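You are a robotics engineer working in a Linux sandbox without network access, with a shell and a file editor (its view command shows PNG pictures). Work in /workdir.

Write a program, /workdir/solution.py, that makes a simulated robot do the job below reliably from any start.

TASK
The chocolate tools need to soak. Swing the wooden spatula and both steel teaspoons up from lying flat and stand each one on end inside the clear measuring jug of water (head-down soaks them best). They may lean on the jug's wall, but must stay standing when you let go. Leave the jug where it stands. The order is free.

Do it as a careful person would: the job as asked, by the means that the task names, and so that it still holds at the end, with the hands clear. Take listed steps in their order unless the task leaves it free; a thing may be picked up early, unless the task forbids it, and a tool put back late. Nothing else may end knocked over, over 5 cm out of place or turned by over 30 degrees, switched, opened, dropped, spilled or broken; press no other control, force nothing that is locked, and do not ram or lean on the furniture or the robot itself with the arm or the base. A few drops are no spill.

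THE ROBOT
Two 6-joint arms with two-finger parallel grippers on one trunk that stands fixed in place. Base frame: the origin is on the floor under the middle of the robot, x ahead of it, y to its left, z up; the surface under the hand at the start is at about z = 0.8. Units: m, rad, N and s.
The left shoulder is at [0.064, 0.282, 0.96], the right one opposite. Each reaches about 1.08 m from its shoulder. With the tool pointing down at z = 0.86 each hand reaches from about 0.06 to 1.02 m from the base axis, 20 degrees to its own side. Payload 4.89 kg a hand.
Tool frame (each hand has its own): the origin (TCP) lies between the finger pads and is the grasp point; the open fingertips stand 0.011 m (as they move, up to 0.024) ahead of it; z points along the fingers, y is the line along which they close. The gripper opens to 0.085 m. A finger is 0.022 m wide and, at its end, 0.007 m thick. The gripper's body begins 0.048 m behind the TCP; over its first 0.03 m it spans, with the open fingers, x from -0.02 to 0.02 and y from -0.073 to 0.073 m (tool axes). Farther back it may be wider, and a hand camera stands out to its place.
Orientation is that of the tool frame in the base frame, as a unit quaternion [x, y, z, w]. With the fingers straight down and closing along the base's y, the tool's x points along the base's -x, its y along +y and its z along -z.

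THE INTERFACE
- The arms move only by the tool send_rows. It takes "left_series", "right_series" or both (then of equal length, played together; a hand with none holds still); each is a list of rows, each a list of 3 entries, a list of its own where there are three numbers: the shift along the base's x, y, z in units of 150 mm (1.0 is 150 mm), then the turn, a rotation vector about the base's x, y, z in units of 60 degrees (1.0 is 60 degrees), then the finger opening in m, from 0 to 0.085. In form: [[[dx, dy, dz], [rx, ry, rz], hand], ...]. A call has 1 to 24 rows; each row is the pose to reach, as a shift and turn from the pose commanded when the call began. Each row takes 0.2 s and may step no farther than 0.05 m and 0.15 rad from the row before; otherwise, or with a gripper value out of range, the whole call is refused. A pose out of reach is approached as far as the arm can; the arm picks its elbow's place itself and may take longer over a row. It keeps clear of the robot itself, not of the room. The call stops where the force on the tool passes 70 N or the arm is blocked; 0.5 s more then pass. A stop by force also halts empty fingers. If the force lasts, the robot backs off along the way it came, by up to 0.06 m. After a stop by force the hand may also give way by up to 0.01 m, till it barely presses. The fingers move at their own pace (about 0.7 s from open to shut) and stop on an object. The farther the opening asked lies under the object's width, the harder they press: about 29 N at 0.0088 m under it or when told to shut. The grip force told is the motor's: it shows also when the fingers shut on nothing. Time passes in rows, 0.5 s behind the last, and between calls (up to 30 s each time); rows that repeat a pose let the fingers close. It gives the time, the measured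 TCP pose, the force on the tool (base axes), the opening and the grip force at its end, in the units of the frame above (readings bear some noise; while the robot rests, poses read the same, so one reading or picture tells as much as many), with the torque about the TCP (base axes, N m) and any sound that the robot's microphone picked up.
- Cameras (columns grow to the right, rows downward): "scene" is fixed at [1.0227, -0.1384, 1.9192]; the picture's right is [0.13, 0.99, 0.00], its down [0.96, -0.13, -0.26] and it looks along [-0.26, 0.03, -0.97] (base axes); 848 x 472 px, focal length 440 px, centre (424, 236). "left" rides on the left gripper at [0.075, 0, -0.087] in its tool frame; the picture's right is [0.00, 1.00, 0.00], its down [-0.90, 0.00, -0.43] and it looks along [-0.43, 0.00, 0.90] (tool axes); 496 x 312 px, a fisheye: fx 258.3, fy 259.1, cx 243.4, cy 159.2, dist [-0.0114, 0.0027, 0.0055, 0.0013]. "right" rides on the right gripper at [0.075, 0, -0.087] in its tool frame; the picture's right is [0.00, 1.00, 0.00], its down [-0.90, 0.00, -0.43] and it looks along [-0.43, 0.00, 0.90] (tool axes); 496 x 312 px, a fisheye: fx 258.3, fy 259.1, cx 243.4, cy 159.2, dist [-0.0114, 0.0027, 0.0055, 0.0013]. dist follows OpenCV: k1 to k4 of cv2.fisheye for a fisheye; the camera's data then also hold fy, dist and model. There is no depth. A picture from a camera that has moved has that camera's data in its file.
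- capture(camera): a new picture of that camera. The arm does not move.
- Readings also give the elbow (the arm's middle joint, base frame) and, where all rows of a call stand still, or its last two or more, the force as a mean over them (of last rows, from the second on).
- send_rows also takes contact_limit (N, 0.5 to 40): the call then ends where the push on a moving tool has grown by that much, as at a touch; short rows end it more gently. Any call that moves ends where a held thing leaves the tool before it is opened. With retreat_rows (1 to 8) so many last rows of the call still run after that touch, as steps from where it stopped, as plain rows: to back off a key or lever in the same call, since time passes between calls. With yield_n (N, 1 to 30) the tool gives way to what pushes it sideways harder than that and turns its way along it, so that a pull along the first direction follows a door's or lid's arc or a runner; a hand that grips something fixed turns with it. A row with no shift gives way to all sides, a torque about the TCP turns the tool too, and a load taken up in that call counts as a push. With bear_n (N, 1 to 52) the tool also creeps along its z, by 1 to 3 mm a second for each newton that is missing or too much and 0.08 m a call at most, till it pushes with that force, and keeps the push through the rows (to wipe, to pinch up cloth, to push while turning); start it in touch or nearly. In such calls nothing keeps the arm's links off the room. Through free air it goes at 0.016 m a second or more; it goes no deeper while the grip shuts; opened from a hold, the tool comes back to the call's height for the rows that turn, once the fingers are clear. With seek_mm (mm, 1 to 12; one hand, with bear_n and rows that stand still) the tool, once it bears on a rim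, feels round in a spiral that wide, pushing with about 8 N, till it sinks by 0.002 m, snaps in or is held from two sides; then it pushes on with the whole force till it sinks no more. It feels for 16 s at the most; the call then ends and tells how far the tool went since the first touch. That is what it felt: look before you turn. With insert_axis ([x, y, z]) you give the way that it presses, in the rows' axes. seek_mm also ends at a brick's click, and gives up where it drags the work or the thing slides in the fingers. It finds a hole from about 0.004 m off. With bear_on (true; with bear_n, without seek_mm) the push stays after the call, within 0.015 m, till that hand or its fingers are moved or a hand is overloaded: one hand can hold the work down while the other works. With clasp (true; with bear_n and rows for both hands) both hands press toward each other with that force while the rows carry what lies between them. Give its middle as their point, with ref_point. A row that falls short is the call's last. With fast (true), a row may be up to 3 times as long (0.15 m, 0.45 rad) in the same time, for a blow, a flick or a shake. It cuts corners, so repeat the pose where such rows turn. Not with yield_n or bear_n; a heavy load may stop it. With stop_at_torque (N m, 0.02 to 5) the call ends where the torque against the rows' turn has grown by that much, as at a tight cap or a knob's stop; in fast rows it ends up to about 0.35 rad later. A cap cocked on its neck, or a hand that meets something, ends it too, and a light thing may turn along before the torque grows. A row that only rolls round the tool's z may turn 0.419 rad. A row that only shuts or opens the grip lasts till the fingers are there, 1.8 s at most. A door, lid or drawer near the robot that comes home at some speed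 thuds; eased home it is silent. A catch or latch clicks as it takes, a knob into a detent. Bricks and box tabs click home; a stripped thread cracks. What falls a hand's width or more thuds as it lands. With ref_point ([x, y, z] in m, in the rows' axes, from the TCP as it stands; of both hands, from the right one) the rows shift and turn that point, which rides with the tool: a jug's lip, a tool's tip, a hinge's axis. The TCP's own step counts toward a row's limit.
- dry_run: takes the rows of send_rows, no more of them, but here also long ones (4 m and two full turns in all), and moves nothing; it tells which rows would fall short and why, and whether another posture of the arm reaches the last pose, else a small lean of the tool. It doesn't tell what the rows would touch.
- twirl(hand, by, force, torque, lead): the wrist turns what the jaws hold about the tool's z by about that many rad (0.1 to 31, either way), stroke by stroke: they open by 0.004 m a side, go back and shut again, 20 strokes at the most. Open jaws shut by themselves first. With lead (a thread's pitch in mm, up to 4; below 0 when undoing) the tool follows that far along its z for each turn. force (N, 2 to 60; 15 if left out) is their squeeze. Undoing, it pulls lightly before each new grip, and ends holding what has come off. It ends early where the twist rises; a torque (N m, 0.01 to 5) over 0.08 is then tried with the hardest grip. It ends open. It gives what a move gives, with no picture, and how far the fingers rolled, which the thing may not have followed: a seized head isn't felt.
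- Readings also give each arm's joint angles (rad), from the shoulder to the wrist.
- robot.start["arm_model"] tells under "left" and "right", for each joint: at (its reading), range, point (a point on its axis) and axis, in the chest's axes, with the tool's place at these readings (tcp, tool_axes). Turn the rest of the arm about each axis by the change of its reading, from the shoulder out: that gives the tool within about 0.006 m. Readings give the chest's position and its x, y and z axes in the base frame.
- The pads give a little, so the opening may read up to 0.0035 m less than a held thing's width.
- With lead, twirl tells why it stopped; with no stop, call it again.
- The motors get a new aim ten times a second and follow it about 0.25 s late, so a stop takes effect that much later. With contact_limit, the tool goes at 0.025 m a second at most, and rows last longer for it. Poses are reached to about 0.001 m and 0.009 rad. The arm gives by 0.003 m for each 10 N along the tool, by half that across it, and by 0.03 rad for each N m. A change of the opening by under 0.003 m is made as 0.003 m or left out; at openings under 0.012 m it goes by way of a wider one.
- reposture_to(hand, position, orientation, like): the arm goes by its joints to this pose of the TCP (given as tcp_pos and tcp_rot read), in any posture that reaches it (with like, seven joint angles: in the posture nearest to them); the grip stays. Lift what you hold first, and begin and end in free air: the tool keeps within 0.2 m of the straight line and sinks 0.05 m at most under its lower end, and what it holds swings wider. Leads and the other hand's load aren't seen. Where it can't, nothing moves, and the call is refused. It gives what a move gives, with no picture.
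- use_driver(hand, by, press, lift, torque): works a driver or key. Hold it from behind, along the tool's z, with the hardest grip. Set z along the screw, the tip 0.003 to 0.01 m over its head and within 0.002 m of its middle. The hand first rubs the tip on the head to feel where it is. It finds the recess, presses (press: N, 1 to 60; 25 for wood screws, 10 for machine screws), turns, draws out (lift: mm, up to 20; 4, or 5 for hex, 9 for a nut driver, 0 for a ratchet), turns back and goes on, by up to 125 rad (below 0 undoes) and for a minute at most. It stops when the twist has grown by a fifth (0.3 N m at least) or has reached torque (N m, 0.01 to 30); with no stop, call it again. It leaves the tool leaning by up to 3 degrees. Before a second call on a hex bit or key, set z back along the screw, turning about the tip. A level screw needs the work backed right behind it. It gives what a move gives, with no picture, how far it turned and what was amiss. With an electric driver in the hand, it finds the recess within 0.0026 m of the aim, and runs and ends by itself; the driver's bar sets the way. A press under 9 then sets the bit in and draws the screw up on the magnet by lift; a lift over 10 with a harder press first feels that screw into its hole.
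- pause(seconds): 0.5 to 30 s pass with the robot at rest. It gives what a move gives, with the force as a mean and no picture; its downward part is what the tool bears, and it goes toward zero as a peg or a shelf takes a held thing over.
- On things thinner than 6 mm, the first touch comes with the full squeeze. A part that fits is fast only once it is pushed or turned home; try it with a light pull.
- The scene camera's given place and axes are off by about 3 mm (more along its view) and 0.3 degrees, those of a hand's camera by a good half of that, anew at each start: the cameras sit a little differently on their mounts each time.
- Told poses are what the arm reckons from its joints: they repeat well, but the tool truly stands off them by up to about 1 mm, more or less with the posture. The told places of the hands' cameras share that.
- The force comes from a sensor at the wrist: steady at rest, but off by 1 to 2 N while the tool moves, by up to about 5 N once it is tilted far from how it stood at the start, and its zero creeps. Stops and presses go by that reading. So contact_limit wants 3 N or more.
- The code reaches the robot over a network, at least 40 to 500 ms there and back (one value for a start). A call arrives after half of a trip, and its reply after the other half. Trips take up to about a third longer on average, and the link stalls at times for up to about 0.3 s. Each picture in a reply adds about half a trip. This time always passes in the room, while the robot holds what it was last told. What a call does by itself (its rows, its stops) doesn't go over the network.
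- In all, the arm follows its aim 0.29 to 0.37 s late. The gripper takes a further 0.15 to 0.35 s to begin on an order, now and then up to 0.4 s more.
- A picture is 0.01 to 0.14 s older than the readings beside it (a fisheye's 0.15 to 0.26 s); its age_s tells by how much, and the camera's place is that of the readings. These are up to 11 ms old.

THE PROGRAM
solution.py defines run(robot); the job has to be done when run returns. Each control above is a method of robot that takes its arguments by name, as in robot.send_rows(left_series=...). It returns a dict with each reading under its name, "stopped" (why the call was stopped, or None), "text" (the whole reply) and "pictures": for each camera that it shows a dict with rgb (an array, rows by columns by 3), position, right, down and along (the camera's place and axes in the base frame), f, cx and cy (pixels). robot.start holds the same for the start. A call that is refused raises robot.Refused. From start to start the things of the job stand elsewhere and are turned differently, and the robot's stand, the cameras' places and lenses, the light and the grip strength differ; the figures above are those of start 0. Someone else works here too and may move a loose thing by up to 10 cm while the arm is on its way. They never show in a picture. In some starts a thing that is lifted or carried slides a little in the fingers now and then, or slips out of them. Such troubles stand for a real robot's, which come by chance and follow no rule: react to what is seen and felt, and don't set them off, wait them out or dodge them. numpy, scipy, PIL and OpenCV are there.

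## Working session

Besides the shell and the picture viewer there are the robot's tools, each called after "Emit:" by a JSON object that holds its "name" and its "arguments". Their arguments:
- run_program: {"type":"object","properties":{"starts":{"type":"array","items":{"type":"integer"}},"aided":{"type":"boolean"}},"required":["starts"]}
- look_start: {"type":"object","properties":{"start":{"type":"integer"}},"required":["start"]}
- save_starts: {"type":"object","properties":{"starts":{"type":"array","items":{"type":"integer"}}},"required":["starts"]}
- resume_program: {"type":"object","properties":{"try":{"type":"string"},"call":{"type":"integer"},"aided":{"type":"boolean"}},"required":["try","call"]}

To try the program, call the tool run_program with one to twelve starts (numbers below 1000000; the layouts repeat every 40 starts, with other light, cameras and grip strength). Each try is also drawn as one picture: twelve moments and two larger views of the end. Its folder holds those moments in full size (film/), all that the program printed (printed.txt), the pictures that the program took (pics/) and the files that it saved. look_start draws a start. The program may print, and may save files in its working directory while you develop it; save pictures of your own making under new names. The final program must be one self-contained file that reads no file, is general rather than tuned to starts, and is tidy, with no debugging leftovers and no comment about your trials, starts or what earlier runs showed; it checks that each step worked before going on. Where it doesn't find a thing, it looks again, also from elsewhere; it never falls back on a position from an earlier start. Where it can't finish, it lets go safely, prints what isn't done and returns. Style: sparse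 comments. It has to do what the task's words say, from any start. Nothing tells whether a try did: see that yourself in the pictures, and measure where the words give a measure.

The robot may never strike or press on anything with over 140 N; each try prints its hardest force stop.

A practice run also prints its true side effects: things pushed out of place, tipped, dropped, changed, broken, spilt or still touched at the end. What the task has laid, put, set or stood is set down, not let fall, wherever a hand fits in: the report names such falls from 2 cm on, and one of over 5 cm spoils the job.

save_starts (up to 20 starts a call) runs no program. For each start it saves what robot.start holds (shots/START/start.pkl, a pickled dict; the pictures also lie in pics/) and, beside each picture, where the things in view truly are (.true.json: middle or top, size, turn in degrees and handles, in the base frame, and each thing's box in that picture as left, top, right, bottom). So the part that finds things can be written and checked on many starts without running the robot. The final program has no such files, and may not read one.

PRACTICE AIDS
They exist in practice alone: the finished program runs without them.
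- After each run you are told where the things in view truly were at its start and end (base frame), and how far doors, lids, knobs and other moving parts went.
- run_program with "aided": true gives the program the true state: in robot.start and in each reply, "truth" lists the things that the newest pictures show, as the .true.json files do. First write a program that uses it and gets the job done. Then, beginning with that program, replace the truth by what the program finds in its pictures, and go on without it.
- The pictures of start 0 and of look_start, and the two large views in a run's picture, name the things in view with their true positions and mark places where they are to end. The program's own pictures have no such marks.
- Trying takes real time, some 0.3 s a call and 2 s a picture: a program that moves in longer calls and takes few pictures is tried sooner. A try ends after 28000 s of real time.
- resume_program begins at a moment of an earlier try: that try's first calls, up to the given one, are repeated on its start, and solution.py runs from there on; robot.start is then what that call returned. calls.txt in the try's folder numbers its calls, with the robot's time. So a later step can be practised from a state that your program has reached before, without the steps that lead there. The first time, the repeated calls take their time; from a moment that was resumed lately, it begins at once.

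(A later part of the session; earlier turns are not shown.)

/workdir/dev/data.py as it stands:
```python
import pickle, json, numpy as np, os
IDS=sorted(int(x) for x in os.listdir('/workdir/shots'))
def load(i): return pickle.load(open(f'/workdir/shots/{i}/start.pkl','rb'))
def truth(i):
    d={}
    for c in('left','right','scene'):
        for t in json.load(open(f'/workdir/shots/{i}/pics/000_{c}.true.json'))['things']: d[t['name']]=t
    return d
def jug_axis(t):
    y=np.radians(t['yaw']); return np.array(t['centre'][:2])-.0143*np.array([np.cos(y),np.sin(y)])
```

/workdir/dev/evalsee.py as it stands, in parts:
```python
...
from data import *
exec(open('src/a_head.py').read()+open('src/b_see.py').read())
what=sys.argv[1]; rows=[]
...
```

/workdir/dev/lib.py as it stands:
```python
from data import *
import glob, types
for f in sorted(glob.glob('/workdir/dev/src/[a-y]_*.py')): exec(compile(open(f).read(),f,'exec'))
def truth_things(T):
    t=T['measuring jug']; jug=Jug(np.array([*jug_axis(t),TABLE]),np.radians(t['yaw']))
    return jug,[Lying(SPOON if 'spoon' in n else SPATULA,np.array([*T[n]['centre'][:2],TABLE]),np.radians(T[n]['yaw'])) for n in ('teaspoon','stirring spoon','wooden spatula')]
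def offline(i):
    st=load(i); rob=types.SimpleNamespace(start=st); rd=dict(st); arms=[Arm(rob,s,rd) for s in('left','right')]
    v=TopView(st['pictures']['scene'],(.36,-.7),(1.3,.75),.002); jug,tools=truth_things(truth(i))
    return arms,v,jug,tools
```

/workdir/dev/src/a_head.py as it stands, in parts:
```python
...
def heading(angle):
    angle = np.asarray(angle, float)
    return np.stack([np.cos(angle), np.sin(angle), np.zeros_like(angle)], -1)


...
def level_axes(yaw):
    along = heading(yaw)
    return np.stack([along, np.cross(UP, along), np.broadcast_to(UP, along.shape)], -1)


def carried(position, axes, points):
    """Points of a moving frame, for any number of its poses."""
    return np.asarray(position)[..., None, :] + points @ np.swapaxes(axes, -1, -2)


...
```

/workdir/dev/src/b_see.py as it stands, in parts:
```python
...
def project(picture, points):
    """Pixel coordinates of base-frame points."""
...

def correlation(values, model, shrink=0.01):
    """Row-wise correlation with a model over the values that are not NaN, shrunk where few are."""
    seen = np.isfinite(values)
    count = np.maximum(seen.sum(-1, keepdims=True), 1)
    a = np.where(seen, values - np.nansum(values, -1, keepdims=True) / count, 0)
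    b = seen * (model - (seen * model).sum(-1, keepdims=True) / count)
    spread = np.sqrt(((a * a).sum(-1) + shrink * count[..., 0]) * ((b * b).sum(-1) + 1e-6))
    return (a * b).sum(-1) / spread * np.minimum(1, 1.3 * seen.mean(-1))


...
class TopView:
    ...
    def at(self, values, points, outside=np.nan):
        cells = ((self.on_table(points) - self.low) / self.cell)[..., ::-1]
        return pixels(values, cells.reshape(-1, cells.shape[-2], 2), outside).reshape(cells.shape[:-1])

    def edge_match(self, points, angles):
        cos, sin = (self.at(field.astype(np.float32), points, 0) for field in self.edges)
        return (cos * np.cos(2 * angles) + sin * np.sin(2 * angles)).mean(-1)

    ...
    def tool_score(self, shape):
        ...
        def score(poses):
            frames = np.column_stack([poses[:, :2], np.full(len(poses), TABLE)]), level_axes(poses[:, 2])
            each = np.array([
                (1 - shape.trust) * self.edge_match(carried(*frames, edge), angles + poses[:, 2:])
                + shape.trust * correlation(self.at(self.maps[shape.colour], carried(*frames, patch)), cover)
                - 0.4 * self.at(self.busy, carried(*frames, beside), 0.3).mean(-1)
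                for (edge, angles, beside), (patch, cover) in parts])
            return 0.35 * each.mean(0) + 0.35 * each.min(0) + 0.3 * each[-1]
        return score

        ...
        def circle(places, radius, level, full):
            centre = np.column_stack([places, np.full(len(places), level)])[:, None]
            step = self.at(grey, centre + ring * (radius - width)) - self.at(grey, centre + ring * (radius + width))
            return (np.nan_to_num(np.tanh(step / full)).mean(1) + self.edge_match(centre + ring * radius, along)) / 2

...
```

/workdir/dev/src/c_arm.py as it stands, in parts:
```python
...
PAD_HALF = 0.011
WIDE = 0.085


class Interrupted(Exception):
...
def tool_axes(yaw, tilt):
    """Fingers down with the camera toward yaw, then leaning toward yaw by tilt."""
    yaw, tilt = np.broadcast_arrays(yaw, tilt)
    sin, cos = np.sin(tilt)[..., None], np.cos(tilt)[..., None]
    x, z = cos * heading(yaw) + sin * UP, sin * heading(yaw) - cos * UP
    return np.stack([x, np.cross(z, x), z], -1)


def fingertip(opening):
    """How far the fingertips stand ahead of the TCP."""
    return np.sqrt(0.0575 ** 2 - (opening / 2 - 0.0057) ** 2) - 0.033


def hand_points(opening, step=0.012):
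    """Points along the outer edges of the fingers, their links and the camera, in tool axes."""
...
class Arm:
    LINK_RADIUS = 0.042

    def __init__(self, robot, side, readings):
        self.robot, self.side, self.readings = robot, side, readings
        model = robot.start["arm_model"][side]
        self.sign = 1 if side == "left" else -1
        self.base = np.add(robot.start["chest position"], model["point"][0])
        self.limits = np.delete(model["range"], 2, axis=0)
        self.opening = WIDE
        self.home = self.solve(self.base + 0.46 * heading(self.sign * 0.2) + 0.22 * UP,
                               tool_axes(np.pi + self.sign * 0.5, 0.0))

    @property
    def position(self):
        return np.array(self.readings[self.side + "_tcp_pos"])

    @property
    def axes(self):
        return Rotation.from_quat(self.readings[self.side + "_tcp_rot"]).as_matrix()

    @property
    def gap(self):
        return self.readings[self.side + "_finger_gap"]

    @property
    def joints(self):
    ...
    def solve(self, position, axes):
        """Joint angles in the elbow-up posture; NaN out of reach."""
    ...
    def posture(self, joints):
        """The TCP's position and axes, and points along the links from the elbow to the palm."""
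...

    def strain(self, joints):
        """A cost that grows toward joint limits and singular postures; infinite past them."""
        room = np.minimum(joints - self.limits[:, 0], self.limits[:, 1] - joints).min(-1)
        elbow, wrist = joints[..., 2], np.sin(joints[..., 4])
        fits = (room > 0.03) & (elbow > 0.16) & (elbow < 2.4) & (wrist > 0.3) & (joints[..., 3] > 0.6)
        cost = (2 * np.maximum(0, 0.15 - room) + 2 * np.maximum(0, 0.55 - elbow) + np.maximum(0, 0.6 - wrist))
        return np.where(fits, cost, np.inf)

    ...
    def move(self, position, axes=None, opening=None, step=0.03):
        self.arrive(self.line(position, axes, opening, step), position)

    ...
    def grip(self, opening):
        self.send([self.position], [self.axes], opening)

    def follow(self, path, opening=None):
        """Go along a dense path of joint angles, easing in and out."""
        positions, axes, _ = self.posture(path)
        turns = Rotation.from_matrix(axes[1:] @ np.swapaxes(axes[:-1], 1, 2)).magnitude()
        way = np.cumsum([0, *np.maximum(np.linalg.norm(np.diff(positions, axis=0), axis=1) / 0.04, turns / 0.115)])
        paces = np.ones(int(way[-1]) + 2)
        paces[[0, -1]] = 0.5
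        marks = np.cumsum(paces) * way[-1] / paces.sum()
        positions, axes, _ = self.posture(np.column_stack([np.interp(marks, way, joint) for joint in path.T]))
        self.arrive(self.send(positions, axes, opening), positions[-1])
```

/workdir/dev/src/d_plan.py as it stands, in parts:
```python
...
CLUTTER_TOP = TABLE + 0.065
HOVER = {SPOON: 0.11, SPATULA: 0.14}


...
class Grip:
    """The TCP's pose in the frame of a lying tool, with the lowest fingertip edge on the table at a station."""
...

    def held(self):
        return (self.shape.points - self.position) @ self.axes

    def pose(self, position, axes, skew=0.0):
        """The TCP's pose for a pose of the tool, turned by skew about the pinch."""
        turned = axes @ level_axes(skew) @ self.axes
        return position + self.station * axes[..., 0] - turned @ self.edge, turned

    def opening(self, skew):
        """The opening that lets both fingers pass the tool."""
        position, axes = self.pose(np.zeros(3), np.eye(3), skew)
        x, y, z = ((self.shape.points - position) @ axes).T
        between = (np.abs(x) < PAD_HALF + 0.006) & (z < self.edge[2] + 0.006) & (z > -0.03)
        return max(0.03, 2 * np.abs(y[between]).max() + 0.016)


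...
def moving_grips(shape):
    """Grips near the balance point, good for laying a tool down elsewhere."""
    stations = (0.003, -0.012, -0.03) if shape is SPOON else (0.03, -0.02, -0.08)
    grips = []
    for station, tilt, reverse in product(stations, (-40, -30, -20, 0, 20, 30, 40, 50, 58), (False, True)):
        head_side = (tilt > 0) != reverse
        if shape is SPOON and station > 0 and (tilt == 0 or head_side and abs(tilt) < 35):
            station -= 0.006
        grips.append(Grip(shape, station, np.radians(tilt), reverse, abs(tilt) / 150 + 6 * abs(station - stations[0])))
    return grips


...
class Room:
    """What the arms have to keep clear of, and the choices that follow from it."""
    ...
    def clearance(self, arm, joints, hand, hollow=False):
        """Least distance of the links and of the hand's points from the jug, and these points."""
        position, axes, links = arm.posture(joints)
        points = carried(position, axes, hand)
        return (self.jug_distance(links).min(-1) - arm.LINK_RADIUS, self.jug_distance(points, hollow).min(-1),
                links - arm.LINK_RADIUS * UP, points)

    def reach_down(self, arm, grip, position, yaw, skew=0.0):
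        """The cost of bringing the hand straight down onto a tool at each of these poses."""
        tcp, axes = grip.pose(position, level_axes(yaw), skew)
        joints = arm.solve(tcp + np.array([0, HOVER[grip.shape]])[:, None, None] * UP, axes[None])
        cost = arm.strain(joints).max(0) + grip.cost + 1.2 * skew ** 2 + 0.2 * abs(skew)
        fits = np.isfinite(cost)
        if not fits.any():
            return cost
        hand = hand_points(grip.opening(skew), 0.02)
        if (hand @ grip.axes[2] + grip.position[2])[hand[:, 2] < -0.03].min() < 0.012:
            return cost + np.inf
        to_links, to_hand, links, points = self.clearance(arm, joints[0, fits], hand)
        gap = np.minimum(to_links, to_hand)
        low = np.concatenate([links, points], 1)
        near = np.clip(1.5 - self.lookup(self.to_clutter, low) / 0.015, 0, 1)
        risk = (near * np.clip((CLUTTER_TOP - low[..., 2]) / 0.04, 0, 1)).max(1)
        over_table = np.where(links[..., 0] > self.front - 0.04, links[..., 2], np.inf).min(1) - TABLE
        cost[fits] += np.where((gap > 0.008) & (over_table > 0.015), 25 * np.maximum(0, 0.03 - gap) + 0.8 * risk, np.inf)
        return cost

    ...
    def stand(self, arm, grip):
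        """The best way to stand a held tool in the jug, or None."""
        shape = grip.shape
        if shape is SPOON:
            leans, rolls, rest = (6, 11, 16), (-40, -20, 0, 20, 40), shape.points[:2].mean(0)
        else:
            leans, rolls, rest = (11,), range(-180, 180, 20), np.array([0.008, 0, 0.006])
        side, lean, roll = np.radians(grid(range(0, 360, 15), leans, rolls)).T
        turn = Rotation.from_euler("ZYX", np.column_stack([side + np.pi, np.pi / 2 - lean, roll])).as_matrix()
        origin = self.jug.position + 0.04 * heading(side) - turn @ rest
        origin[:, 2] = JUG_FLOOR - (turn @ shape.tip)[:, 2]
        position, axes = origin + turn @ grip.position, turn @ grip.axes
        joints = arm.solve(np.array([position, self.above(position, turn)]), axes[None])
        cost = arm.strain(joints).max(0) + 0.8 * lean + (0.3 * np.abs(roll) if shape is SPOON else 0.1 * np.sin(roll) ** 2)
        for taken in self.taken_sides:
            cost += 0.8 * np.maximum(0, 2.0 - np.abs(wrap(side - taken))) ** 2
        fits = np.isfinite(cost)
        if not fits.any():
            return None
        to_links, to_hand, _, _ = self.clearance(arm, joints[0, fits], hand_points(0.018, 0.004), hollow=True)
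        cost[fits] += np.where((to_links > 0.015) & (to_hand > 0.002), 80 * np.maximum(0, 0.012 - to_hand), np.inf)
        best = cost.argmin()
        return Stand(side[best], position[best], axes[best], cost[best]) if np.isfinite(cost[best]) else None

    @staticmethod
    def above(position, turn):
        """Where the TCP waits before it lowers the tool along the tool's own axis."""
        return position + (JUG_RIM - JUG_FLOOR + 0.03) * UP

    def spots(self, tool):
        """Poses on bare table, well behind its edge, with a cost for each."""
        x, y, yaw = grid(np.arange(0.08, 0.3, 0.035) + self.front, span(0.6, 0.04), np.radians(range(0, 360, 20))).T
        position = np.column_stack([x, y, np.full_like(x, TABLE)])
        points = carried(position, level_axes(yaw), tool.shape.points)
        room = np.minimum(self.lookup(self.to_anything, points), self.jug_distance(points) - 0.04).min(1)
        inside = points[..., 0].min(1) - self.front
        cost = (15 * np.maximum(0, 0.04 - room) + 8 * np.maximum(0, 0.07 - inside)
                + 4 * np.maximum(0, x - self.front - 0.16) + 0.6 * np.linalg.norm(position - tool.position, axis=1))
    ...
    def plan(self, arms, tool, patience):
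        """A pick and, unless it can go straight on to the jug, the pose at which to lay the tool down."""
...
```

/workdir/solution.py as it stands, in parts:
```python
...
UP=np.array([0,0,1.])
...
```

View /workdir/start0/pics/000_scene.png

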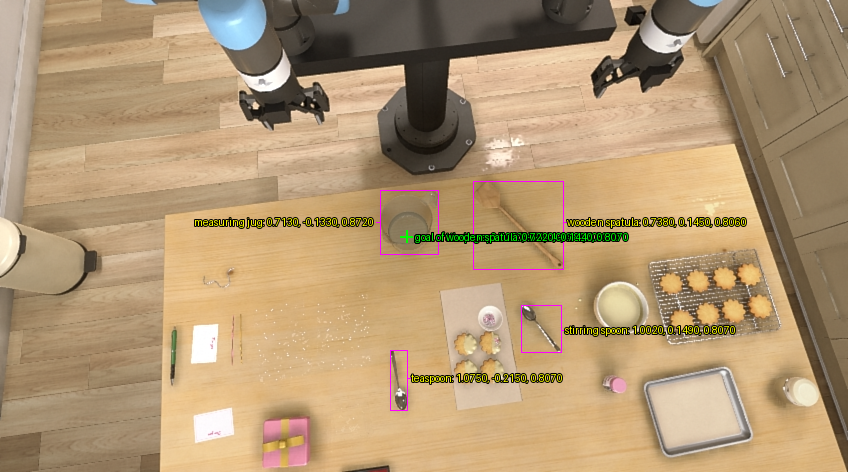

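```bash
cd /workdir/dev; export OMP_NUM_THREADS=1 OPENBLAS_NUM_THREADS=1
sed -i 's/LINK_RADIUS = 0.042/LINK_RADIUS = 0.048/' src/c_arm.py
cat > evalplan.py <<'EOF'
from lib import *
import time,sys
ids=[int(a) for a in sys.argv[1:]] or range(20)
for i in ids:
    arms,v,jug,tools=offline(i)
    t=time.time(); room=Room(v,jug,tools,[]); 
    print(i,'jug',jug.position[:2].round(2),'front %.2f'%room.front)
    for tool in tools:
        t=time.time()
        cost,pick,spot=room.plan(arms,tool,0.9)
        s='   %-8s %s yaw %4.0f  '%(tool.shape.name,tool.position[:2].round(2),np.degrees(tool.yaw))
        if pick is None: print(s,'NONE',round(time.time()-t,1)); continue
        s+='cost %.2f %-5s u %.3f tilt %3.0f rev %d skew %3.0f'%(cost,pick.arm.side,pick.grip.station,np.degrees(pick.grip.tilt),pick.grip.reverse,np.degrees(pick.skew))
        if spot: s+=' -> spot %s %4.0f'%(spot.position[:2].round(2),np.degrees(spot.yaw))
        else:
            st=room.stand(pick.arm,pick.grip); s+=' stand side %.0f cost %.2f'%(np.degrees(st.side),st.cost)
        print(s,'%.1fs'%(time.time()-t))
EOF
python evalplan.py 2>&1 | tail -90
```

```text
0 jug [ 0.72 -0.14] front 0.58
   teaspoon [ 1.08 -0.22] yaw    5  cost 1.54 right u -0.030 tilt  55 rev 0 skew  20 stand side 240 cost 0.39 0.9s
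   teaspoon [1.   0.15] yaw -149  cost 1.74 left  u 0.003 tilt -30 rev 0 skew -20 -> spot [0.73 0.28]   20 0.9s
   spatula  [0.74 0.14] yaw -144  cost 1.03 left  u -0.040 tilt  40 rev 0 skew  10 stand side 0 cost 0.15 0.1s
1 jug [0.79 0.03] front 0.63
   teaspoon [ 0.94 -0.15] yaw  146  cost 1.37 right u 0.003 tilt  20 rev 1 skew   0 -> spot [ 0.78 -0.16]   60 1.0s
   teaspoon [1.08 0.18] yaw -124  cost 3.79 left  u -0.030 tilt  50 rev 1 skew -50 -> spot [0.78 0.44]   60 0.6s
   spatula  [0.75 0.3 ] yaw  -23  cost 0.15 left  u -0.040 tilt  40 rev 0 skew   0 stand side 0 cost 0.15 0.1s
2 jug [ 0.68 -0.08] front 0.59
   teaspoon [ 1.02 -0.16] yaw  -73  cost 2.60 right u -0.012 tilt  40 rev 1 skew -40 -> spot [ 0.74 -0.24]   40 0.9s
   teaspoon [0.97 0.15] yaw  -63  cost 1.05 left  u -0.030 tilt  55 rev 0 skew  10 stand side 285 cost 0.39 0.2s
   spatula  [0.75 0.21] yaw   27  cost 0.15 left  u -0.040 tilt  40 rev 0 skew   0 stand side 0 cost 0.15 0.2s
3 jug [ 0.74 -0.29] front 0.58
   teaspoon [ 1.05 -0.16] yaw  -33   NONE 0.7
   teaspoon [0.85 0.32] yaw  -54  cost 0.95 left  u -0.003 tilt   0 rev 0 skew   0 -> spot [0.73 0.32]  100 1.4s
   spatula  [0.62 0.42] yaw  -86  cost 0.95 left  u -0.040 tilt  40 rev 0 skew   0 stand side 105 cost 0.15 0.1s
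4 jug [ 0.7  -0.14] front 0.53
   teaspoon [ 0.99 -0.21] yaw   32  cost 1.26 right u -0.030 tilt  55 rev 0 skew  10 stand side 120 cost 0.39 0.2s
   teaspoon [0.84 0.16] yaw  -39  cost 0.52 left  u -0.030 tilt  55 rev 0 skew   0 stand side 300 cost 0.39 0.2s
   spatula  [0.67 0.15] yaw  -75  cost 0.15 left  u -0.040 tilt  40 rev 0 skew   0 stand side 0 cost 0.15 0.2s
5 jug [ 0.81 -0.27] front 0.63
   teaspoon [ 0.96 -0.14] yaw  165  cost 1.72 right u 0.003 tilt -20 rev 0 skew   0 -> spot [ 0.78 -0.08]  320 1.0s
   teaspoon [0.98 0.18] yaw -165  cost 1.22 left  u 0.003 tilt -20 rev 0 skew -10 -> spot [0.78 0.12]   60 1.0s
   spatula  [0.68 0.25] yaw   93  cost 0.95 left  u -0.040 tilt  40 rev 0 skew   0 stand side 105 cost 0.15 0.2s
6 jug [ 0.63 -0.18] front 0.54
   teaspoon [ 1.03 -0.15] yaw   13  cost 0.74 right u -0.030 tilt  55 rev 0 skew  20 stand side 240 cost 0.39 0.2s
   teaspoon [0.99 0.16] yaw  -40  cost 1.05 left  u -0.030 tilt  55 rev 0 skew  10 stand side 345 cost 0.39 0.2s
   spatula  [0.57 0.1 ] yaw  -90  cost 0.15 left  u -0.040 tilt  40 rev 0 skew   0 stand side 0 cost 0.15 0.1s
7 jug [ 0.73 -0.12] front 0.53
   teaspoon [ 0.9  -0.22] yaw  -12  cost 1.26 right u -0.012 tilt   0 rev 1 skew  10 -> spot [ 0.68 -0.28]  120 1.2s
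   teaspoon [0.93 0.12] yaw   15  cost 1.42 left  u -0.030 tilt  55 rev 0 skew -10 stand side 345 cost 0.39 1.1s
   spatula  [0.68 0.17] yaw  -54  cost 0.95 left  u -0.040 tilt  40 rev 0 skew   0 stand side 0 cost 0.15 0.1s
8 jug [ 0.7  -0.14] front 0.63
   teaspoon [ 1.06 -0.24] yaw  170  cost 1.72 right u 0.003 tilt -40 rev 0 skew  20 -> spot [ 0.78 -0.36]   60 0.8s
   teaspoon [1.06 0.12] yaw   32  cost 1.18 left  u -0.030 tilt  55 rev 0 skew -20 stand side 0 cost 0.39 0.1s
   spatula  [0.81 0.17] yaw -109  cost 0.15 left  u -0.040 tilt  40 rev 0 skew   0 stand side 0 cost 0.15 0.1s
9 jug [ 0.78 -0.1 ] front 0.58
   teaspoon [ 0.96 -0.22] yaw -131  cost 1.56 right u -0.012 tilt -20 rev 0 skew -20 -> spot [ 0.73 -0.28]   20 0.9s
   teaspoon [1.03 0.12] yaw  173  cost 1.48 left  u 0.003 tilt -40 rev 0 skew   0 -> spot [0.73 0.44]  120 0.7s
   spatula  [0.73 0.24] yaw  -69  cost 0.15 left  u -0.040 tilt  40 rev 0 skew   0 stand side 0 cost 0.15 0.1s
10 jug [ 0.82 -0.13] front 0.64
   teaspoon [ 1.04 -0.11] yaw  -58   NONE 0.6
   teaspoon [1.02 0.25] yaw  -19  cost 0.99 left  u -0.030 tilt  55 rev 0 skew   0 stand side 330 cost 0.67 0.1s
   spatula  [0.76 0.15] yaw   22  cost 0.48 left  u -0.040 tilt  30 rev 0 skew -10 stand side 120 cost 0.15 0.1s
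11 jug [ 0.74 -0.12] front 0.59
   teaspoon [ 0.96 -0.2 ] yaw  162  cost 1.43 right u 0.003 tilt -20 rev 0 skew   0 -> spot [ 0.74 -0.32]   20 1.3s
   teaspoon [0.96 0.09] yaw  -40  cost 0.59 left  u -0.030 tilt  55 rev 0 skew   0 stand side 0 cost 0.39 0.1s
   spatula  [0.73 0.19] yaw   51  cost 0.15 left  u -0.040 tilt  40 rev 0 skew   0 stand side 0 cost 0.15 0.1s
12 jug [ 0.66 -0.06] front 0.53
   teaspoon [ 1.   -0.12] yaw  -51  cost 1.38 left  u -0.030 tilt  55 rev 0 skew   0 stand side 75 cost 0.39 1.1s
   teaspoon [1.06 0.21] yaw    3  cost 0.89 left  u -0.030 tilt  55 rev 0 skew -20 stand side 75 cost 0.39 0.2s
   spatula  [0.66 0.28] yaw  -25  cost 0.15 left  u -0.040 tilt  40 rev 0 skew   0 stand side 0 cost 0.15 0.1s
13 jug [ 0.64 -0.19] front 0.58
   teaspoon [ 1.11 -0.27] yaw -162  cost 1.72 right u 0.003 tilt  50 rev 1 skew   0 -> spot [ 0.73 -0.44]   40 0.7s
   teaspoon [0.87 0.12] yaw  -51  cost 0.52 left  u -0.030 tilt  55 rev 0 skew   0 stand side 285 cost 0.39 0.2s
   spatula  [0.71 0.17] yaw  -74  cost 0.15 left  u -0.040 tilt  40 rev 0 skew   0 stand side 0 cost 0.15 0.1s
14 jug [ 0.69 -0.22] front 0.54
   teaspoon [ 0.86 -0.19] yaw   31  cost 1.32 right u -0.012 tilt   0 rev 0 skew  20 -> spot [ 0.69 -0.04]    0 1.3s
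   teaspoon [0.9  0.08] yaw -151  cost 1.32 left  u 0.003 tilt -20 rev 0 skew   0 -> spot [0.69 0.08]    0 1.4s
   spatula  [0.65 0.33] yaw -144  cost 0.26 left  u -0.040 tilt  40 rev 0 skew -10 stand side 105 cost 0.15 0.1s
15 jug [ 0.66 -0.17] front 0.53
   teaspoon [ 1.   -0.16] yaw -176  cost 2.13 right u -0.012 tilt -30 rev 0 skew  10 -> spot [ 0.68 -0.36]   20 0.9s
   teaspoon [0.82 0.16] yaw -111  cost 1.19 left  u -0.030 tilt  50 rev 0 skew  20 stand side 315 cost 0.66 0.1s
   spatula  [0.59 0.14] yaw  111  cost 0.29 left  u -0.040 tilt  40 rev 0 skew  10 stand side 0 cost 0.15 0.1s
16 jug [ 0.72 -0.16] front 0.57
   teaspoon [ 0.92 -0.26] yaw   30  cost 1.03 right u -0.030 tilt  55 rev 0 skew  10 stand side 165 cost 0.39 0.1s
   teaspoon [1.08 0.1 ] yaw -173  cost 3.21 left  u 0.003 tilt  50 rev 1 skew -30 -> spot [0.72 0.32]  100 0.5s
   spatula  [0.73 0.1 ] yaw  127  cost 1.03 right u -0.040 tilt  40 rev 0 skew -10 stand side 0 cost 0.15 0.1s
17 jug [ 0.73 -0.3 ] front 0.58
   teaspoon [ 0.96 -0.19] yaw  -95  cost 1.34 right u 0.003 tilt  30 rev 1 skew -10 -> spot [ 0.73 -0.08]  340 0.8s
   teaspoon [1.03 0.2 ] yaw    3  cost 1.43 left  u -0.003 tilt -30 rev 1 skew   0 -> spot [0.73 0.16]    0 1.0s
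   spatula  [0.74 0.29] yaw -171  cost 0.45 left  u -0.040 tilt  30 rev 0 skew  10 stand side 105 cost 0.15 0.1s
18 jug [ 0.65 -0.13] front 0.53
   teaspoon [ 0.95 -0.1 ] yaw   21  cost 1.57 right u -0.012 tilt -20 rev 1 skew  10 -> spot [ 0.68 -0.32]    0 1.3s
   teaspoon [0.9  0.18] yaw   14  cost 1.32 left  u -0.030 tilt  55 rev 0 skew   0 stand side 15 cost 0.39 1.4s
   spatula  [0.67 0.16] yaw -107  cost 0.15 left  u -0.040 tilt  40 rev 0 skew   0 stand side 0 cost 0.15 0.1s
19 jug [ 0.74 -0.08] front 0.58
   teaspoon [ 1.05 -0.11] yaw  176  cost 2.83 right u 0.003 tilt  50 rev 1 skew  30 -> spot [ 0.73 -0.4 ]   40 0.9s
   teaspoon [0.88 0.17] yaw  175  cost 0.96 left  u -0.003 tilt   0 rev 0 skew   0 -> spot [0.73 0.16]  260 1.3s
   spatula  [0.73 0.35] yaw    1  cost 0.23 left  u -0.040 tilt  40 rev 0 skew -10 stand side 0 cost 0.15 0.1s
```

```bash
cd /workdir/dev; export OMP_NUM_THREADS=1 OPENBLAS_NUM_THREADS=1
cat > dbg.py <<'EOF'
from lib import *
import sys
print(load(0)['arm_model']['right']['range'])
for i in (3,10):
    arms,v,jug,tools=offline(i); room=Room(v,jug,tools,[]); tool=tools[0]
    print(i,jug,tool.position,np.degrees(tool.yaw))
    for arm in arms:
      res=[]
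      for station,tilt,rev,skew in product((0.003,-.012,-.03,-.045,-.055),range(-45,60,5),(0,1),range(-65,66,5)):
        g=Grip(SPOON,station,np.radians(tilt),bool(rev))
        tcp,axes=g.pose(tool.position,level_axes(tool.yaw),np.radians(skew))
        j=arm.solve(tcp+np.array([0,.08])[:,None]*UP,axes[None])
        if not np.isfinite(arm.strain(j)).all(): continue
        a,b,_,_=room.clearance(arm,j[:1],hand_points(.04,.02))
        res.append((round(min(a[0],b[0]),3),station,tilt,rev,skew,round(j[:,2].min(),2),round(g.opening(np.radians(skew)),3)))
      res.sort(reverse=True); print(arm.side,len(res))
      for s in (0.003,-.012,-.03,-.045,-.055):
        for r in [r for r in res if r[1]==s][:3]: print('   ',*r)
EOF
python dbg.py
```

```text
[[-2.96706, 2.96706], [-1.65806, 1.95477], [0.0, 0.0], [0.03491, 2.86234], [-1.15192, 4.76475], [-2.96706, 2.96706], [-3.05433, 3.05433]]
3 Jug(position=array([ 0.74400982, -0.28816083,  0.8       ]), yaw=np.float64(1.4311699866353502), score=1.0) [ 1.05  -0.157  0.8  ] -33.0
left 0
right 602
    0.008 0.003 30 0 55 0.19 0.122
    0.008 0.003 -30 1 55 0.19 0.122
    0.006 0.003 30 0 50 0.2 0.106
    0.012 -0.012 30 0 60 0.35 0.137
    0.012 -0.012 -30 1 60 0.35 0.137
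    0.011 -0.012 30 0 65 0.31 0.156
    0.025 -0.03 25 0 65 0.17 0.173
    0.025 -0.03 -25 1 65 0.17 0.173
    0.023 -0.03 25 0 60 0.22 0.151
    0.025 -0.045 25 0 65 0.36 0.182
    0.025 -0.045 -25 1 65 0.36 0.182
    0.023 -0.045 25 0 60 0.38 0.096
    0.023 -0.055 25 0 15 0.18 0.036
    0.023 -0.055 -25 1 15 0.18 0.036
    0.022 -0.055 25 0 65 0.44 0.118
10 Jug(position=array([ 0.82327143, -0.13103727,  0.8       ]), yaw=np.float64(1.3788101090755203), score=1.0) [ 1.042 -0.11   0.8  ] -58.00000000000001
left 32
    0.003 -0.03 55 0 25 0.17 0.032
    0.047 -0.045 55 0 10 0.25 0.03
    0.036 -0.045 55 0 15 0.33 0.03
    0.035 -0.045 50 0 15 0.23 0.03
    0.06 -0.055 50 0 5 0.2 0.03
    0.057 -0.055 55 0 5 0.3 0.03
    0.049 -0.055 55 0 10 0.38 0.03
right 310
    0.054 0.003 55 1 -55 0.25 0.122
    0.047 0.003 55 1 -60 0.41 0.125
    0.039 0.003 55 1 -65 0.51 0.128
    0.042 -0.012 55 1 -55 0.34 0.133
    0.035 -0.012 55 1 -60 0.47 0.137
    0.03 -0.012 50 1 -55 0.24 0.117
    0.035 -0.03 55 1 -50 0.26 0.08
    0.028 -0.03 55 1 -55 0.42 0.126
    0.021 -0.03 55 1 -60 0.53 0.151
    0.022 -0.045 55 1 -50 0.34 0.073
    0.016 -0.045 55 1 -55 0.48 0.092
    0.011 -0.045 50 1 -50 0.23 0.058
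    0.014 -0.055 55 1 -50 0.39 0.074
    0.009 -0.055 55 1 -55 0.51 0.077
    0.002 -0.055 50 1 -50 0.3 0.059
```

```bash
cd /workdir; ls runs/007_start4 runs/007_start4/pics | head -60; cat runs/007_start4/printed.txt | cut -c1-260 | tail -22; cat runs/007_start4/pics/*_left.json | head -30
```

```text
runs/007_start4:
a.pkl
b.pkl
c.pkl
calls.txt
d.pkl
f.pkl
film
film.png
g.pkl
h.pkl
i.pkl
j.pkl
k.pkl
pics
printed.txt
solution.py

runs/007_start4/pics:
000_left.json
000_left.png
000_right.json
000_right.png
000_scene.json
000_scene.png
005_left.json
005_left.png
013_left.json
013_left.png
015_left.json
015_left.png
021_right.json
021_right.png
028_left.json
028_left.png
029_scene.json
029_scene.png
032_scene.json
032_scene.png
034_scene.json
034_scene.png
038_left.json
038_left.png
041_left.json
041_left.png
right 33.5 [0.6999, -0.1999, 1.1204] [ 0.7  -0.2   1.12] [1.2, -1.4, -0.1] 0.0852 0.1 None
[ 0.14  0.51  0.    1.41  2.6   0.7  -0.76]
right 37.5 [0.7605, 0.0001, 1.1399] [ 0.76 -0.    1.14] [1.8, -2.1, 0.1] 0.0852 0.1 None
[{'name': 'stirring spoon', 'centre': [0.784, 0.087, 1.067], 'size': [0.14, 0.029, 0.014], 'yaw': -20.0, 'tilt': 1, 'foot_top_z': [1.06, 1.075], 'handles': [[0.766, 0.094, 1.067]]}]
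[-0.1   0.23  0.    1.57  2.    0.9  -1.25]
right 41.9 [0.6992, -0.2006, 1.1201] [ 0.7  -0.2   1.12] [1.6, -0.6, -0.7] 0.0852 0.1 None
[-0.44 -0.03  0.    1.58  1.55  1.57 -0.44]
right 45.5 [0.6122, -0.4267, 1.1328] [ 0.55 -0.5   1.15] [0.6, 0.4, 0.1] 0.0852 0.0 stopped in row 14 (left hand): the held thing left the tool; the commanded pose is now the measured one
[ 0.54  0.64  0.    1.07  2.31  1.48 -0.13]
left 54.1 [0.7168, -0.1581, 1.1067] [ 0.7167 -0.1583  1.1066] [1.5, -0.5, -1.0] 0.0 27.3 None
[{'name': 'stirring spoon', 'centre': [0.799, 0.087, 0.807], 'size': [0.14, 0.029, 0.014], 'yaw': -58.0, 'tilt': 0, 'foot_top_z': [0.8, 0.814], 'handles': [[0.788, 0.103, 0.807]]}]
[{'name': 'stirring spoon', 'centre': [0.799, 0.087, 0.807], 'size': [0.14, 0.029, 0.014], 'yaw': -58.0, 'tilt': 0, 'foot_top_z': [0.8, 0.814], 'handles': [[0.788, 0.103, 0.807]]}]
left 57.2 [0.7165, -0.158, 0.9567] [ 0.7167 -0.1583  0.9566] [1.6, -0.4, -0.7] 0.0 27.0 None
left 59.2 [0.7166, -0.1579, 0.9314] [ 0.7167 -0.1583  0.9316] [1.3, 0.2, -0.3] 0.0 27.2 None
[{'name': 'stirring spoon', 'centre': [0.799, 0.087, 0.807], 'size': [0.14, 0.029, 0.014], 'yaw': -58.0, 'tilt': 0, 'foot_top_z': [0.8, 0.814], 'handles': [[0.788, 0.103, 0.807]]}]
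left 61.2 [0.7165, -0.1579, 0.9313] [ 0.7166 -0.1579  0.9314] [1.5, 0.3, -0.2] 0.02 0.1 None
[{'name': 'stirring spoon', 'centre': [0.799, 0.087, 0.807], 'size': [0.14, 0.029, 0.014], 'yaw': -58.0, 'tilt': 0, 'foot_top_z': [0.8, 0.814], 'handles': [[0.788, 0.103, 0.807]]}]
left 63.5 [0.6788, -0.126, 1.031] [ 0.6782 -0.1258  1.0313] [1.4, -1.0, -2.6] 0.02 0.0 None
[ 0.53  0.71  0.    0.85  1.96  1.51 -0.15]
left 67.4 [0.7189, -0.1442, 1.1006] [ 0.72  -0.144  1.1  ] [0.7, 0.4, -1.4] 0.0852 0.1 None
[{'name': 'stirring spoon', 'centre': [0.799, 0.087, 0.807], 'size': [0.14, 0.029, 0.014], 'yaw': -58.0, 'tilt': 0, 'foot_top_z': [0.8, 0.814], 'handles': [[0.788, 0.103, 0.807]]}]
[{'name': 'stirring spoon', 'centre': [0.799, 0.087, 0.807], 'size': [0.14, 0.029, 0.014], 'yaw': -58.0, 'tilt': 0, 'foot_top_z': [0.8, 0.814], 'handles': [[0.788, 0.103, 0.807]]}]
{"position": [0.451, 0.1937, 1.257], "right": [0.0002, 1.0, 0.0011], "down": [0.9029, -0.0006, 0.43], "along": [0.43, 0.0009, -0.9029], "f": 258.3, "cx": 243.4, "cy": 159.2, "fy": 259.1, "dist": [-0.0114, 0.0027, 0.0055, 0.0013], "model": "fisheye", "age_s": 0.177}{"position": [0.7825, 0.1975, 1.0609], "right": [-0.6283, -0.7781, -0.0037], "down": [-0.7336, 0.5939, -0.3305], "along": [0.2593, -0.2048, -0.9438], "f": 258.3, "cx": 243.4, "cy": 159.2, "fy": 259.1, "dist": [-0.0114, 0.0027, 0.0055, 0.0013], "model": "fisheye", "age_s": 0.19}{"position": [0.7828, 0.1969, 0.9407], "right": [-0.6288, -0.7775, -0.0036], "down": [-0.7338, 0.5949, -0.3281], "along": [0.2573, -0.2037, -0.9447], "f": 258.3, "cx": 243.4, "cy": 159.2, "fy": 259.1, "dist": [-0.0114, 0.0027, 0.0055, 0.0013], "model": "fisheye", "age_s": 0.176}{"position": [0.7826, 0.1969, 1.0204], "right": [-0.6286, -0.7777, -0.0035], "down": [-0.734, 0.5947, -0.3282], "along":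 [0.2573, -0.2037, -0.9446], "f": 258.3, "cx": 243.4, "cy": 159.2, "fy": 259.1, "dist": [-0.0114, 0.0027, 0.0055, 0.0013], "model": "fisheye", "age_s": 0.188}{"position": [0.6316, -0.0863, 1.1354], "right": [0.642, 0.7667, -0.0013], "down": [0.3772, -0.3144, 0.8711], "along": [0.6674, -0.5598, -0.4911], "f": 258.3, "cx": 243.4, "cy": 159.2, "fy": 259.1, "dist": [-0.0114, 0.0027, 0.0055, 0.0013], "model": "fisheye", "age_s": 0.197}{"position": [0.6399, -0.0783, 1.1524], "right": [0.6411, 0.7675, 0.0044], "down": [0.5093, -0.4297, 0.7456], "along": [0.5741, -0.4758, -0.6664], "f": 258.3, "cx": 243.4, "cy": 159.2, "fy": 259.1, "dist": [-0.0114, 0.0027, 0.0055, 0.0013], "model": "fisheye", "age_s": 0.188}{"position": [0.64, -0.0783, 1.1524], "right": [0.6411, 0.7675, 0.0043], "down": [0.5092, -0.4294, 0.7459], "along": [0.5743, -0.476, -0.666], "f": 258.3, "cx": 243.4, "cy": 159.2, "fy": 259.1, "dist": [-0.0114, 0.0027, 0.0055, 0.0013], "model": "fisheye", "age_s": 0.179}
```

```bash
cd /workdir/dev; export OMP_NUM_THREADS=1 OPENBLAS_NUM_THREADS=1
python - <<'EOF'
import re
def sub(f,a,b,n=1):
    s=open(f).read(); assert a in s,(f,a); open(f,'w').write(s.replace(a,b,n))
# ---- seeing: silhouettes and partial views
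sub('src/b_see.py','''def correlation(''','''def silhouette(picture, centres, radii):
    """The pixels that these balls cover."""
    mask = np.zeros(picture["rgb"].shape[:2], np.uint8)
    depths = (centres - picture["position"]) @ np.array(picture["along"])
    for pixel, depth, radius in zip(project(picture, centres), depths, radii):
        if depth > 1.3 * radius:
            cv2.circle(mask, tuple(int(c) for c in pixel), int(picture["f"] * radius / depth) + 2, 1, -1)
    return mask > 0


def correlation(''')
sub('src/b_see.py','''def correlation(values, model, shrink=0.01):
    """Row-wise correlation with a model over the values that are not NaN, shrunk where few are."""''','''def correlation(values, model, shrink=0.01):
    """Row-wise correlation with a model over the values that are not NaN, shrunk where they vary little."""''')
sub('src/b_see.py','''    return (a * b).sum(-1) / spread * np.minimum(1, 1.3 * seen.mean(-1))''','''    return (a * b).sum(-1) / spread''')
sub('src/b_see.py','''            each = np.array([
                (1 - shape.trust) * self.edge_match(carried(*frames, edge), angles + poses[:, 2:])
                + shape.trust * correlation(self.at(self.maps[shape.colour], carried(*frames, patch)), cover)
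                - 0.4 * self.at(self.busy, carried(*frames, beside), 0.3).mean(-1)
                for (edge, angles, beside), (patch, cover) in parts])
            return 0.35 * each.mean(0) + 0.35 * each.min(0) + 0.3 * each[-1]
''','''            each = []
            for (edge, angles, beside), (patch, cover) in parts:
                colours = self.at(self.maps[shape.colour], carried(*frames, patch))
                share = np.isfinite(colours).mean(-1)
                edges = self.edge_match(carried(*frames, edge), angles + poses[:, 2:]) / np.maximum(share, 0.3)
                match = ((1 - shape.trust) * np.minimum(edges, 1) + shape.trust * correlation(colours, cover)
                         - 0.4 * self.at(self.busy, carried(*frames, beside), 0.3).mean(-1))
                weight = np.minimum(1, 1.6 * share)
                each.append(weight * match + (1 - weight) * (0.0 if len(each) == 2 else 0.3))
            return 0.35 * np.mean(each, 0) + 0.35 * np.min(each, 0) + 0.3 * each[-1]
''')
# ---- arm
sub('src/c_arm.py','''self.base + 0.46 * heading(self.sign * 0.2) + 0.22 * UP,
                               tool_axes(np.pi + self.sign * 0.5, 0.0))''','''self.base + 0.46 * heading(self.sign * 0.4) + 0.22 * UP,
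                               tool_axes(np.pi + self.sign * 0.7, 0.0))''')
sub('src/c_arm.py','''    def strain(self''','''    def balls(self):
        """Centres and radii of balls that cover the arm as it stands."""
        gap, tip = self.gap / 2, fingertip(min(self.gap, WIDE))
        finger = np.vstack([np.linspace([0, gap + 0.005, tip - 0.005, 0.013], [0, gap + 0.007, tip - 0.035, 0.014], 7),
                            np.linspace([0, gap + 0.013, tip - 0.045, 0.02], [0, 0.04 + gap / 4, -0.07, 0.028], 5)])
        hand = np.vstack([finger, finger * [1, -1, 1, 1], [0, 0, -0.08, 0.045], [0.08, 0, -0.1, 0.035]])
        links = self.posture(self.joints)[2]
        return (np.vstack([carried(self.position, self.axes, hand[:, :3]), links]),
                np.concatenate([hand[:, 3], np.full(len(links), 0.06)]))

    def strain(self''')
sub('src/c_arm.py','''    def follow(self''','''    def pinch(self):
        """Shut the fingers, drawing back as their tips move out."""
        while self.opening > 0.036:
            opening = self.opening - 0.008
            self.move(self.position - (fingertip(opening) - fingertip(self.opening)) * self.axes[:, 2], opening=opening)
        self.grip(0.0)

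    def follow(self''')
sub('src/c_arm.py','''    @property
    def joints(self):''','''    @property
    def holds(self):
        return self.opening == 0 and self.gap > 0.001

    @property
    def joints(self):''')
sub('src/c_arm.py','''WIDE = 0.085
''','''WIDE = 0.085
CAMERA_PLACE, CAMERA_PITCH = np.array([0.075, 0, -0.087]), 0.445
''')
# ---- planner
sub('src/d_plan.py','''HOVER = {SPOON: 0.11, SPATULA: 0.14}
''','''ABOVE_JUG = (JUG_RIM - JUG_FLOOR + 0.035) * UP
''')
sub('src/d_plan.py','''    def held(self):''','''    def hover(self, axes):
        """The shift from the pinch to a place from which the hand's camera sees the tool."""
        height = 0.1 if self.shape is SPOON else 0.14
        camera = self.position + self.axes @ CAMERA_PLACE + height * UP
        ahead = camera[0] * (1 if self.reverse else -1)
        near, far = camera[2] * np.tan(self.tilt - CAMERA_PITCH + np.array([-0.22, 0.22]))
        return height * UP + (ahead - np.clip(ahead, near, far)) * np.cross(UP, axes[..., 1])

    def held(self):''')
sub('src/d_plan.py','''        joints = arm.solve(tcp + np.array([0, HOVER[grip.shape]])[:, None, None] * UP, axes[None])''','''        joints = arm.solve(np.array([tcp, tcp + 0.04 * UP, tcp + grip.hover(axes)]), axes[None])''')
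sub('src/d_plan.py','''        to_links, to_hand, links, points = self.clearance(arm, joints[0, fits], hand)
        gap = np.minimum(to_links, to_hand)
        low = np.concatenate([links, points], 1)
''','''        to_links, to_hand, (links, _), (points, _) = self.clearance(arm, joints[::2, fits], hand)
        gap = np.minimum(to_links, to_hand).min(0)
        low = np.concatenate([links, points], 1)
''')
sub('src/d_plan.py','''self.above(position, turn)]''','''position + ABOVE_JUG]''')
sub('src/d_plan.py','''    @staticmethod
    def above(position, turn):
        """Where the TCP waits before it lowers the tool along the tool's own axis."""
        return position + (JUG_RIM - JUG_FLOOR + 0.03) * UP

''','')
sub('src/d_plan.py','''(11,), range(-180, 180, 20),''','''(11,), (-15, 0, 15, 165, 180, 195),''')
sub('src/d_plan.py''','''(0.3 * np.abs(roll) if shape is SPOON else 0.1 * np.sin(roll) ** 2)''','''0.3 * np.abs(np.sin(roll))''')
sub('src/d_plan.py','''(0.003, -0.012, -0.03) if''','''(0.003, -0.012, -0.03, -0.042, -0.054) if''')
sub('src/d_plan.py','''(-40, -30, -20, 0, 20, 30, 40, 50, 58)''','''(-40, -32, -25, -15, 0, 15, 25, 32, 40, 48, 56)''')
sub('src/d_plan.py','''        grips.append(Grip(shape, station, np.radians(tilt), reverse, abs(tilt) / 150 + 6 * abs(station - stations[0])))''','''        flimsy = 50 * max(0, -0.03 - station) if shape is SPOON else 0
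        cost = abs(tilt) / 150 + 6 * abs(station - stations[0]) + flimsy
        grips.append(Grip(shape, station, np.radians(tilt), reverse, cost))''')
EOF
python - <<'EOF'
exec(open('/workdir/dev/lib.py').read().replace('from data import *','import sys; sys.path.insert(0,"/workdir/dev"); from data import *'))
for t in (-40,-20,0,30,55):
  for rev in (0,1):
    g=Grip(SPOON,-.03,np.radians(t),bool(rev)); print(t,rev,g.hover(g.axes).round(3), 'z',g.axes[:,2].round(2),'x',g.axes[:,0].round(2))
EOF
python evalplan.py 0 1 3 10 16 19
```

```text
-40 0 [0.1 0.  0.1] z [-0.64 -0.   -0.77] x [ 0.77  0.   -0.64]
-40 1 [-0.04  0.    0.1 ] z [ 0.64 -0.   -0.77] x [-0.77  0.   -0.64]
-20 0 [0.05 0.   0.1 ] z [-0.34 -0.   -0.94] x [ 0.94  0.   -0.34]
-20 1 [0.  0.  0.1] z [ 0.34 -0.   -0.94] x [-0.94  0.   -0.34]
0 0 [0.003 0.    0.1  ] z [ 0.  0. -1.] x [1. 0. 0.]
0 1 [0.  0.  0.1] z [-0.  0. -1.] x [-1.  0.  0.]
30 0 [0.  0.  0.1] z [ 0.5   0.   -0.87] x [0.87 0.   0.5 ]
30 1 [ 0.015 -0.     0.1  ] z [-0.5   0.   -0.87] x [-0.87  0.    0.5 ]
55 0 [0.  0.  0.1] z [ 0.82  0.   -0.57] x [0.57 0.   0.82]
55 1 [ 0.059 -0.     0.1  ] z [-0.82  0.   -0.57] x [-0.57  0.    0.82]
0 jug [ 0.72 -0.14] front 0.58
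   teaspoon [ 1.08 -0.22] yaw    5  cost 1.54 right u -0.030 tilt  55 rev 0 skew  20 stand side 240 cost 0.39 4.2s
   teaspoon [1.   0.15] yaw -149  cost 1.64 left  u 0.003 tilt -32 rev 0 skew -10 -> spot [0.73 0.28]   20 2.4s
   spatula  [0.74 0.14] yaw -144  cost 1.03 left  u -0.040 tilt  40 rev 0 skew  10 stand side 0 cost 0.15 0.1s
1 jug [0.79 0.03] front 0.63
   teaspoon [ 0.94 -0.15] yaw  146  cost 1.33 right u 0.003 tilt -15 rev 0 skew  10 -> spot [ 0.78 -0.16]   60 2.8s
   teaspoon [1.08 0.18] yaw -124  cost 3.80 left  u -0.030 tilt  48 rev 1 skew -50 -> spot [0.78 0.44]  100 2.4s
   spatula  [0.75 0.3 ] yaw  -23  cost 0.15 left  u -0.040 tilt  40 rev 0 skew   0 stand side 0 cost 0.15 0.1s
3 jug [ 0.74 -0.29] front 0.58
   teaspoon [ 1.05 -0.16] yaw  -33  cost 3.98 right u -0.042 tilt -25 rev 1 skew  30 -> spot [ 0.73 -0.08]    0 2.0s
   teaspoon [0.85 0.32] yaw  -54  cost 0.95 left  u -0.003 tilt   0 rev 0 skew   0 -> spot [0.73 0.32]  100 5.8s
   spatula  [0.62 0.42] yaw  -86  cost 0.95 left  u -0.040 tilt  40 rev 0 skew   0 stand side 105 cost 0.15 0.2s
10 jug [ 0.82 -0.13] front 0.64
   teaspoon [ 1.04 -0.11] yaw  -58  cost 4.43 left  u -0.042 tilt  56 rev 0 skew  10 -> spot [ 0.79 -0.32]  340 1.4s
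   teaspoon [1.02 0.25] yaw  -19  cost 1.03 left  u -0.030 tilt  55 rev 0 skew   0 stand side 330 cost 0.72 0.1s
   spatula  [0.76 0.15] yaw   22  cost 0.48 left  u -0.040 tilt  30 rev 0 skew -10 stand side 300 cost 0.15 0.1s
16 jug [ 0.72 -0.16] front 0.57
   teaspoon [ 0.92 -0.26] yaw   30  cost 1.03 right u -0.030 tilt  55 rev 0 skew  10 stand side 165 cost 0.39 0.3s
   teaspoon [1.08 0.1 ] yaw -173  cost 3.27 left  u 0.003 tilt  48 rev 1 skew -30 -> spot [0.72 0.32]  100 2.2s
   spatula  [0.73 0.1 ] yaw  127  cost 1.03 right u -0.040 tilt  40 rev 0 skew -10 stand side 0 cost 0.15 0.1s
19 jug [ 0.74 -0.08] front 0.58
   teaspoon [ 1.05 -0.11] yaw  176  cost 2.79 right u 0.003 tilt  48 rev 1 skew  30 -> spot [ 0.73 -0.36]  320 3.0s
   teaspoon [0.88 0.17] yaw  175  cost 0.96 left  u -0.003 tilt   0 rev 0 skew   0 -> spot [0.73 0.16]  260 5.2s
   spatula  [0.73 0.35] yaw    1  cost 0.23 left  u -0.040 tilt  40 rev 0 skew -10 stand side 0 cost 0.15 0.1s
```

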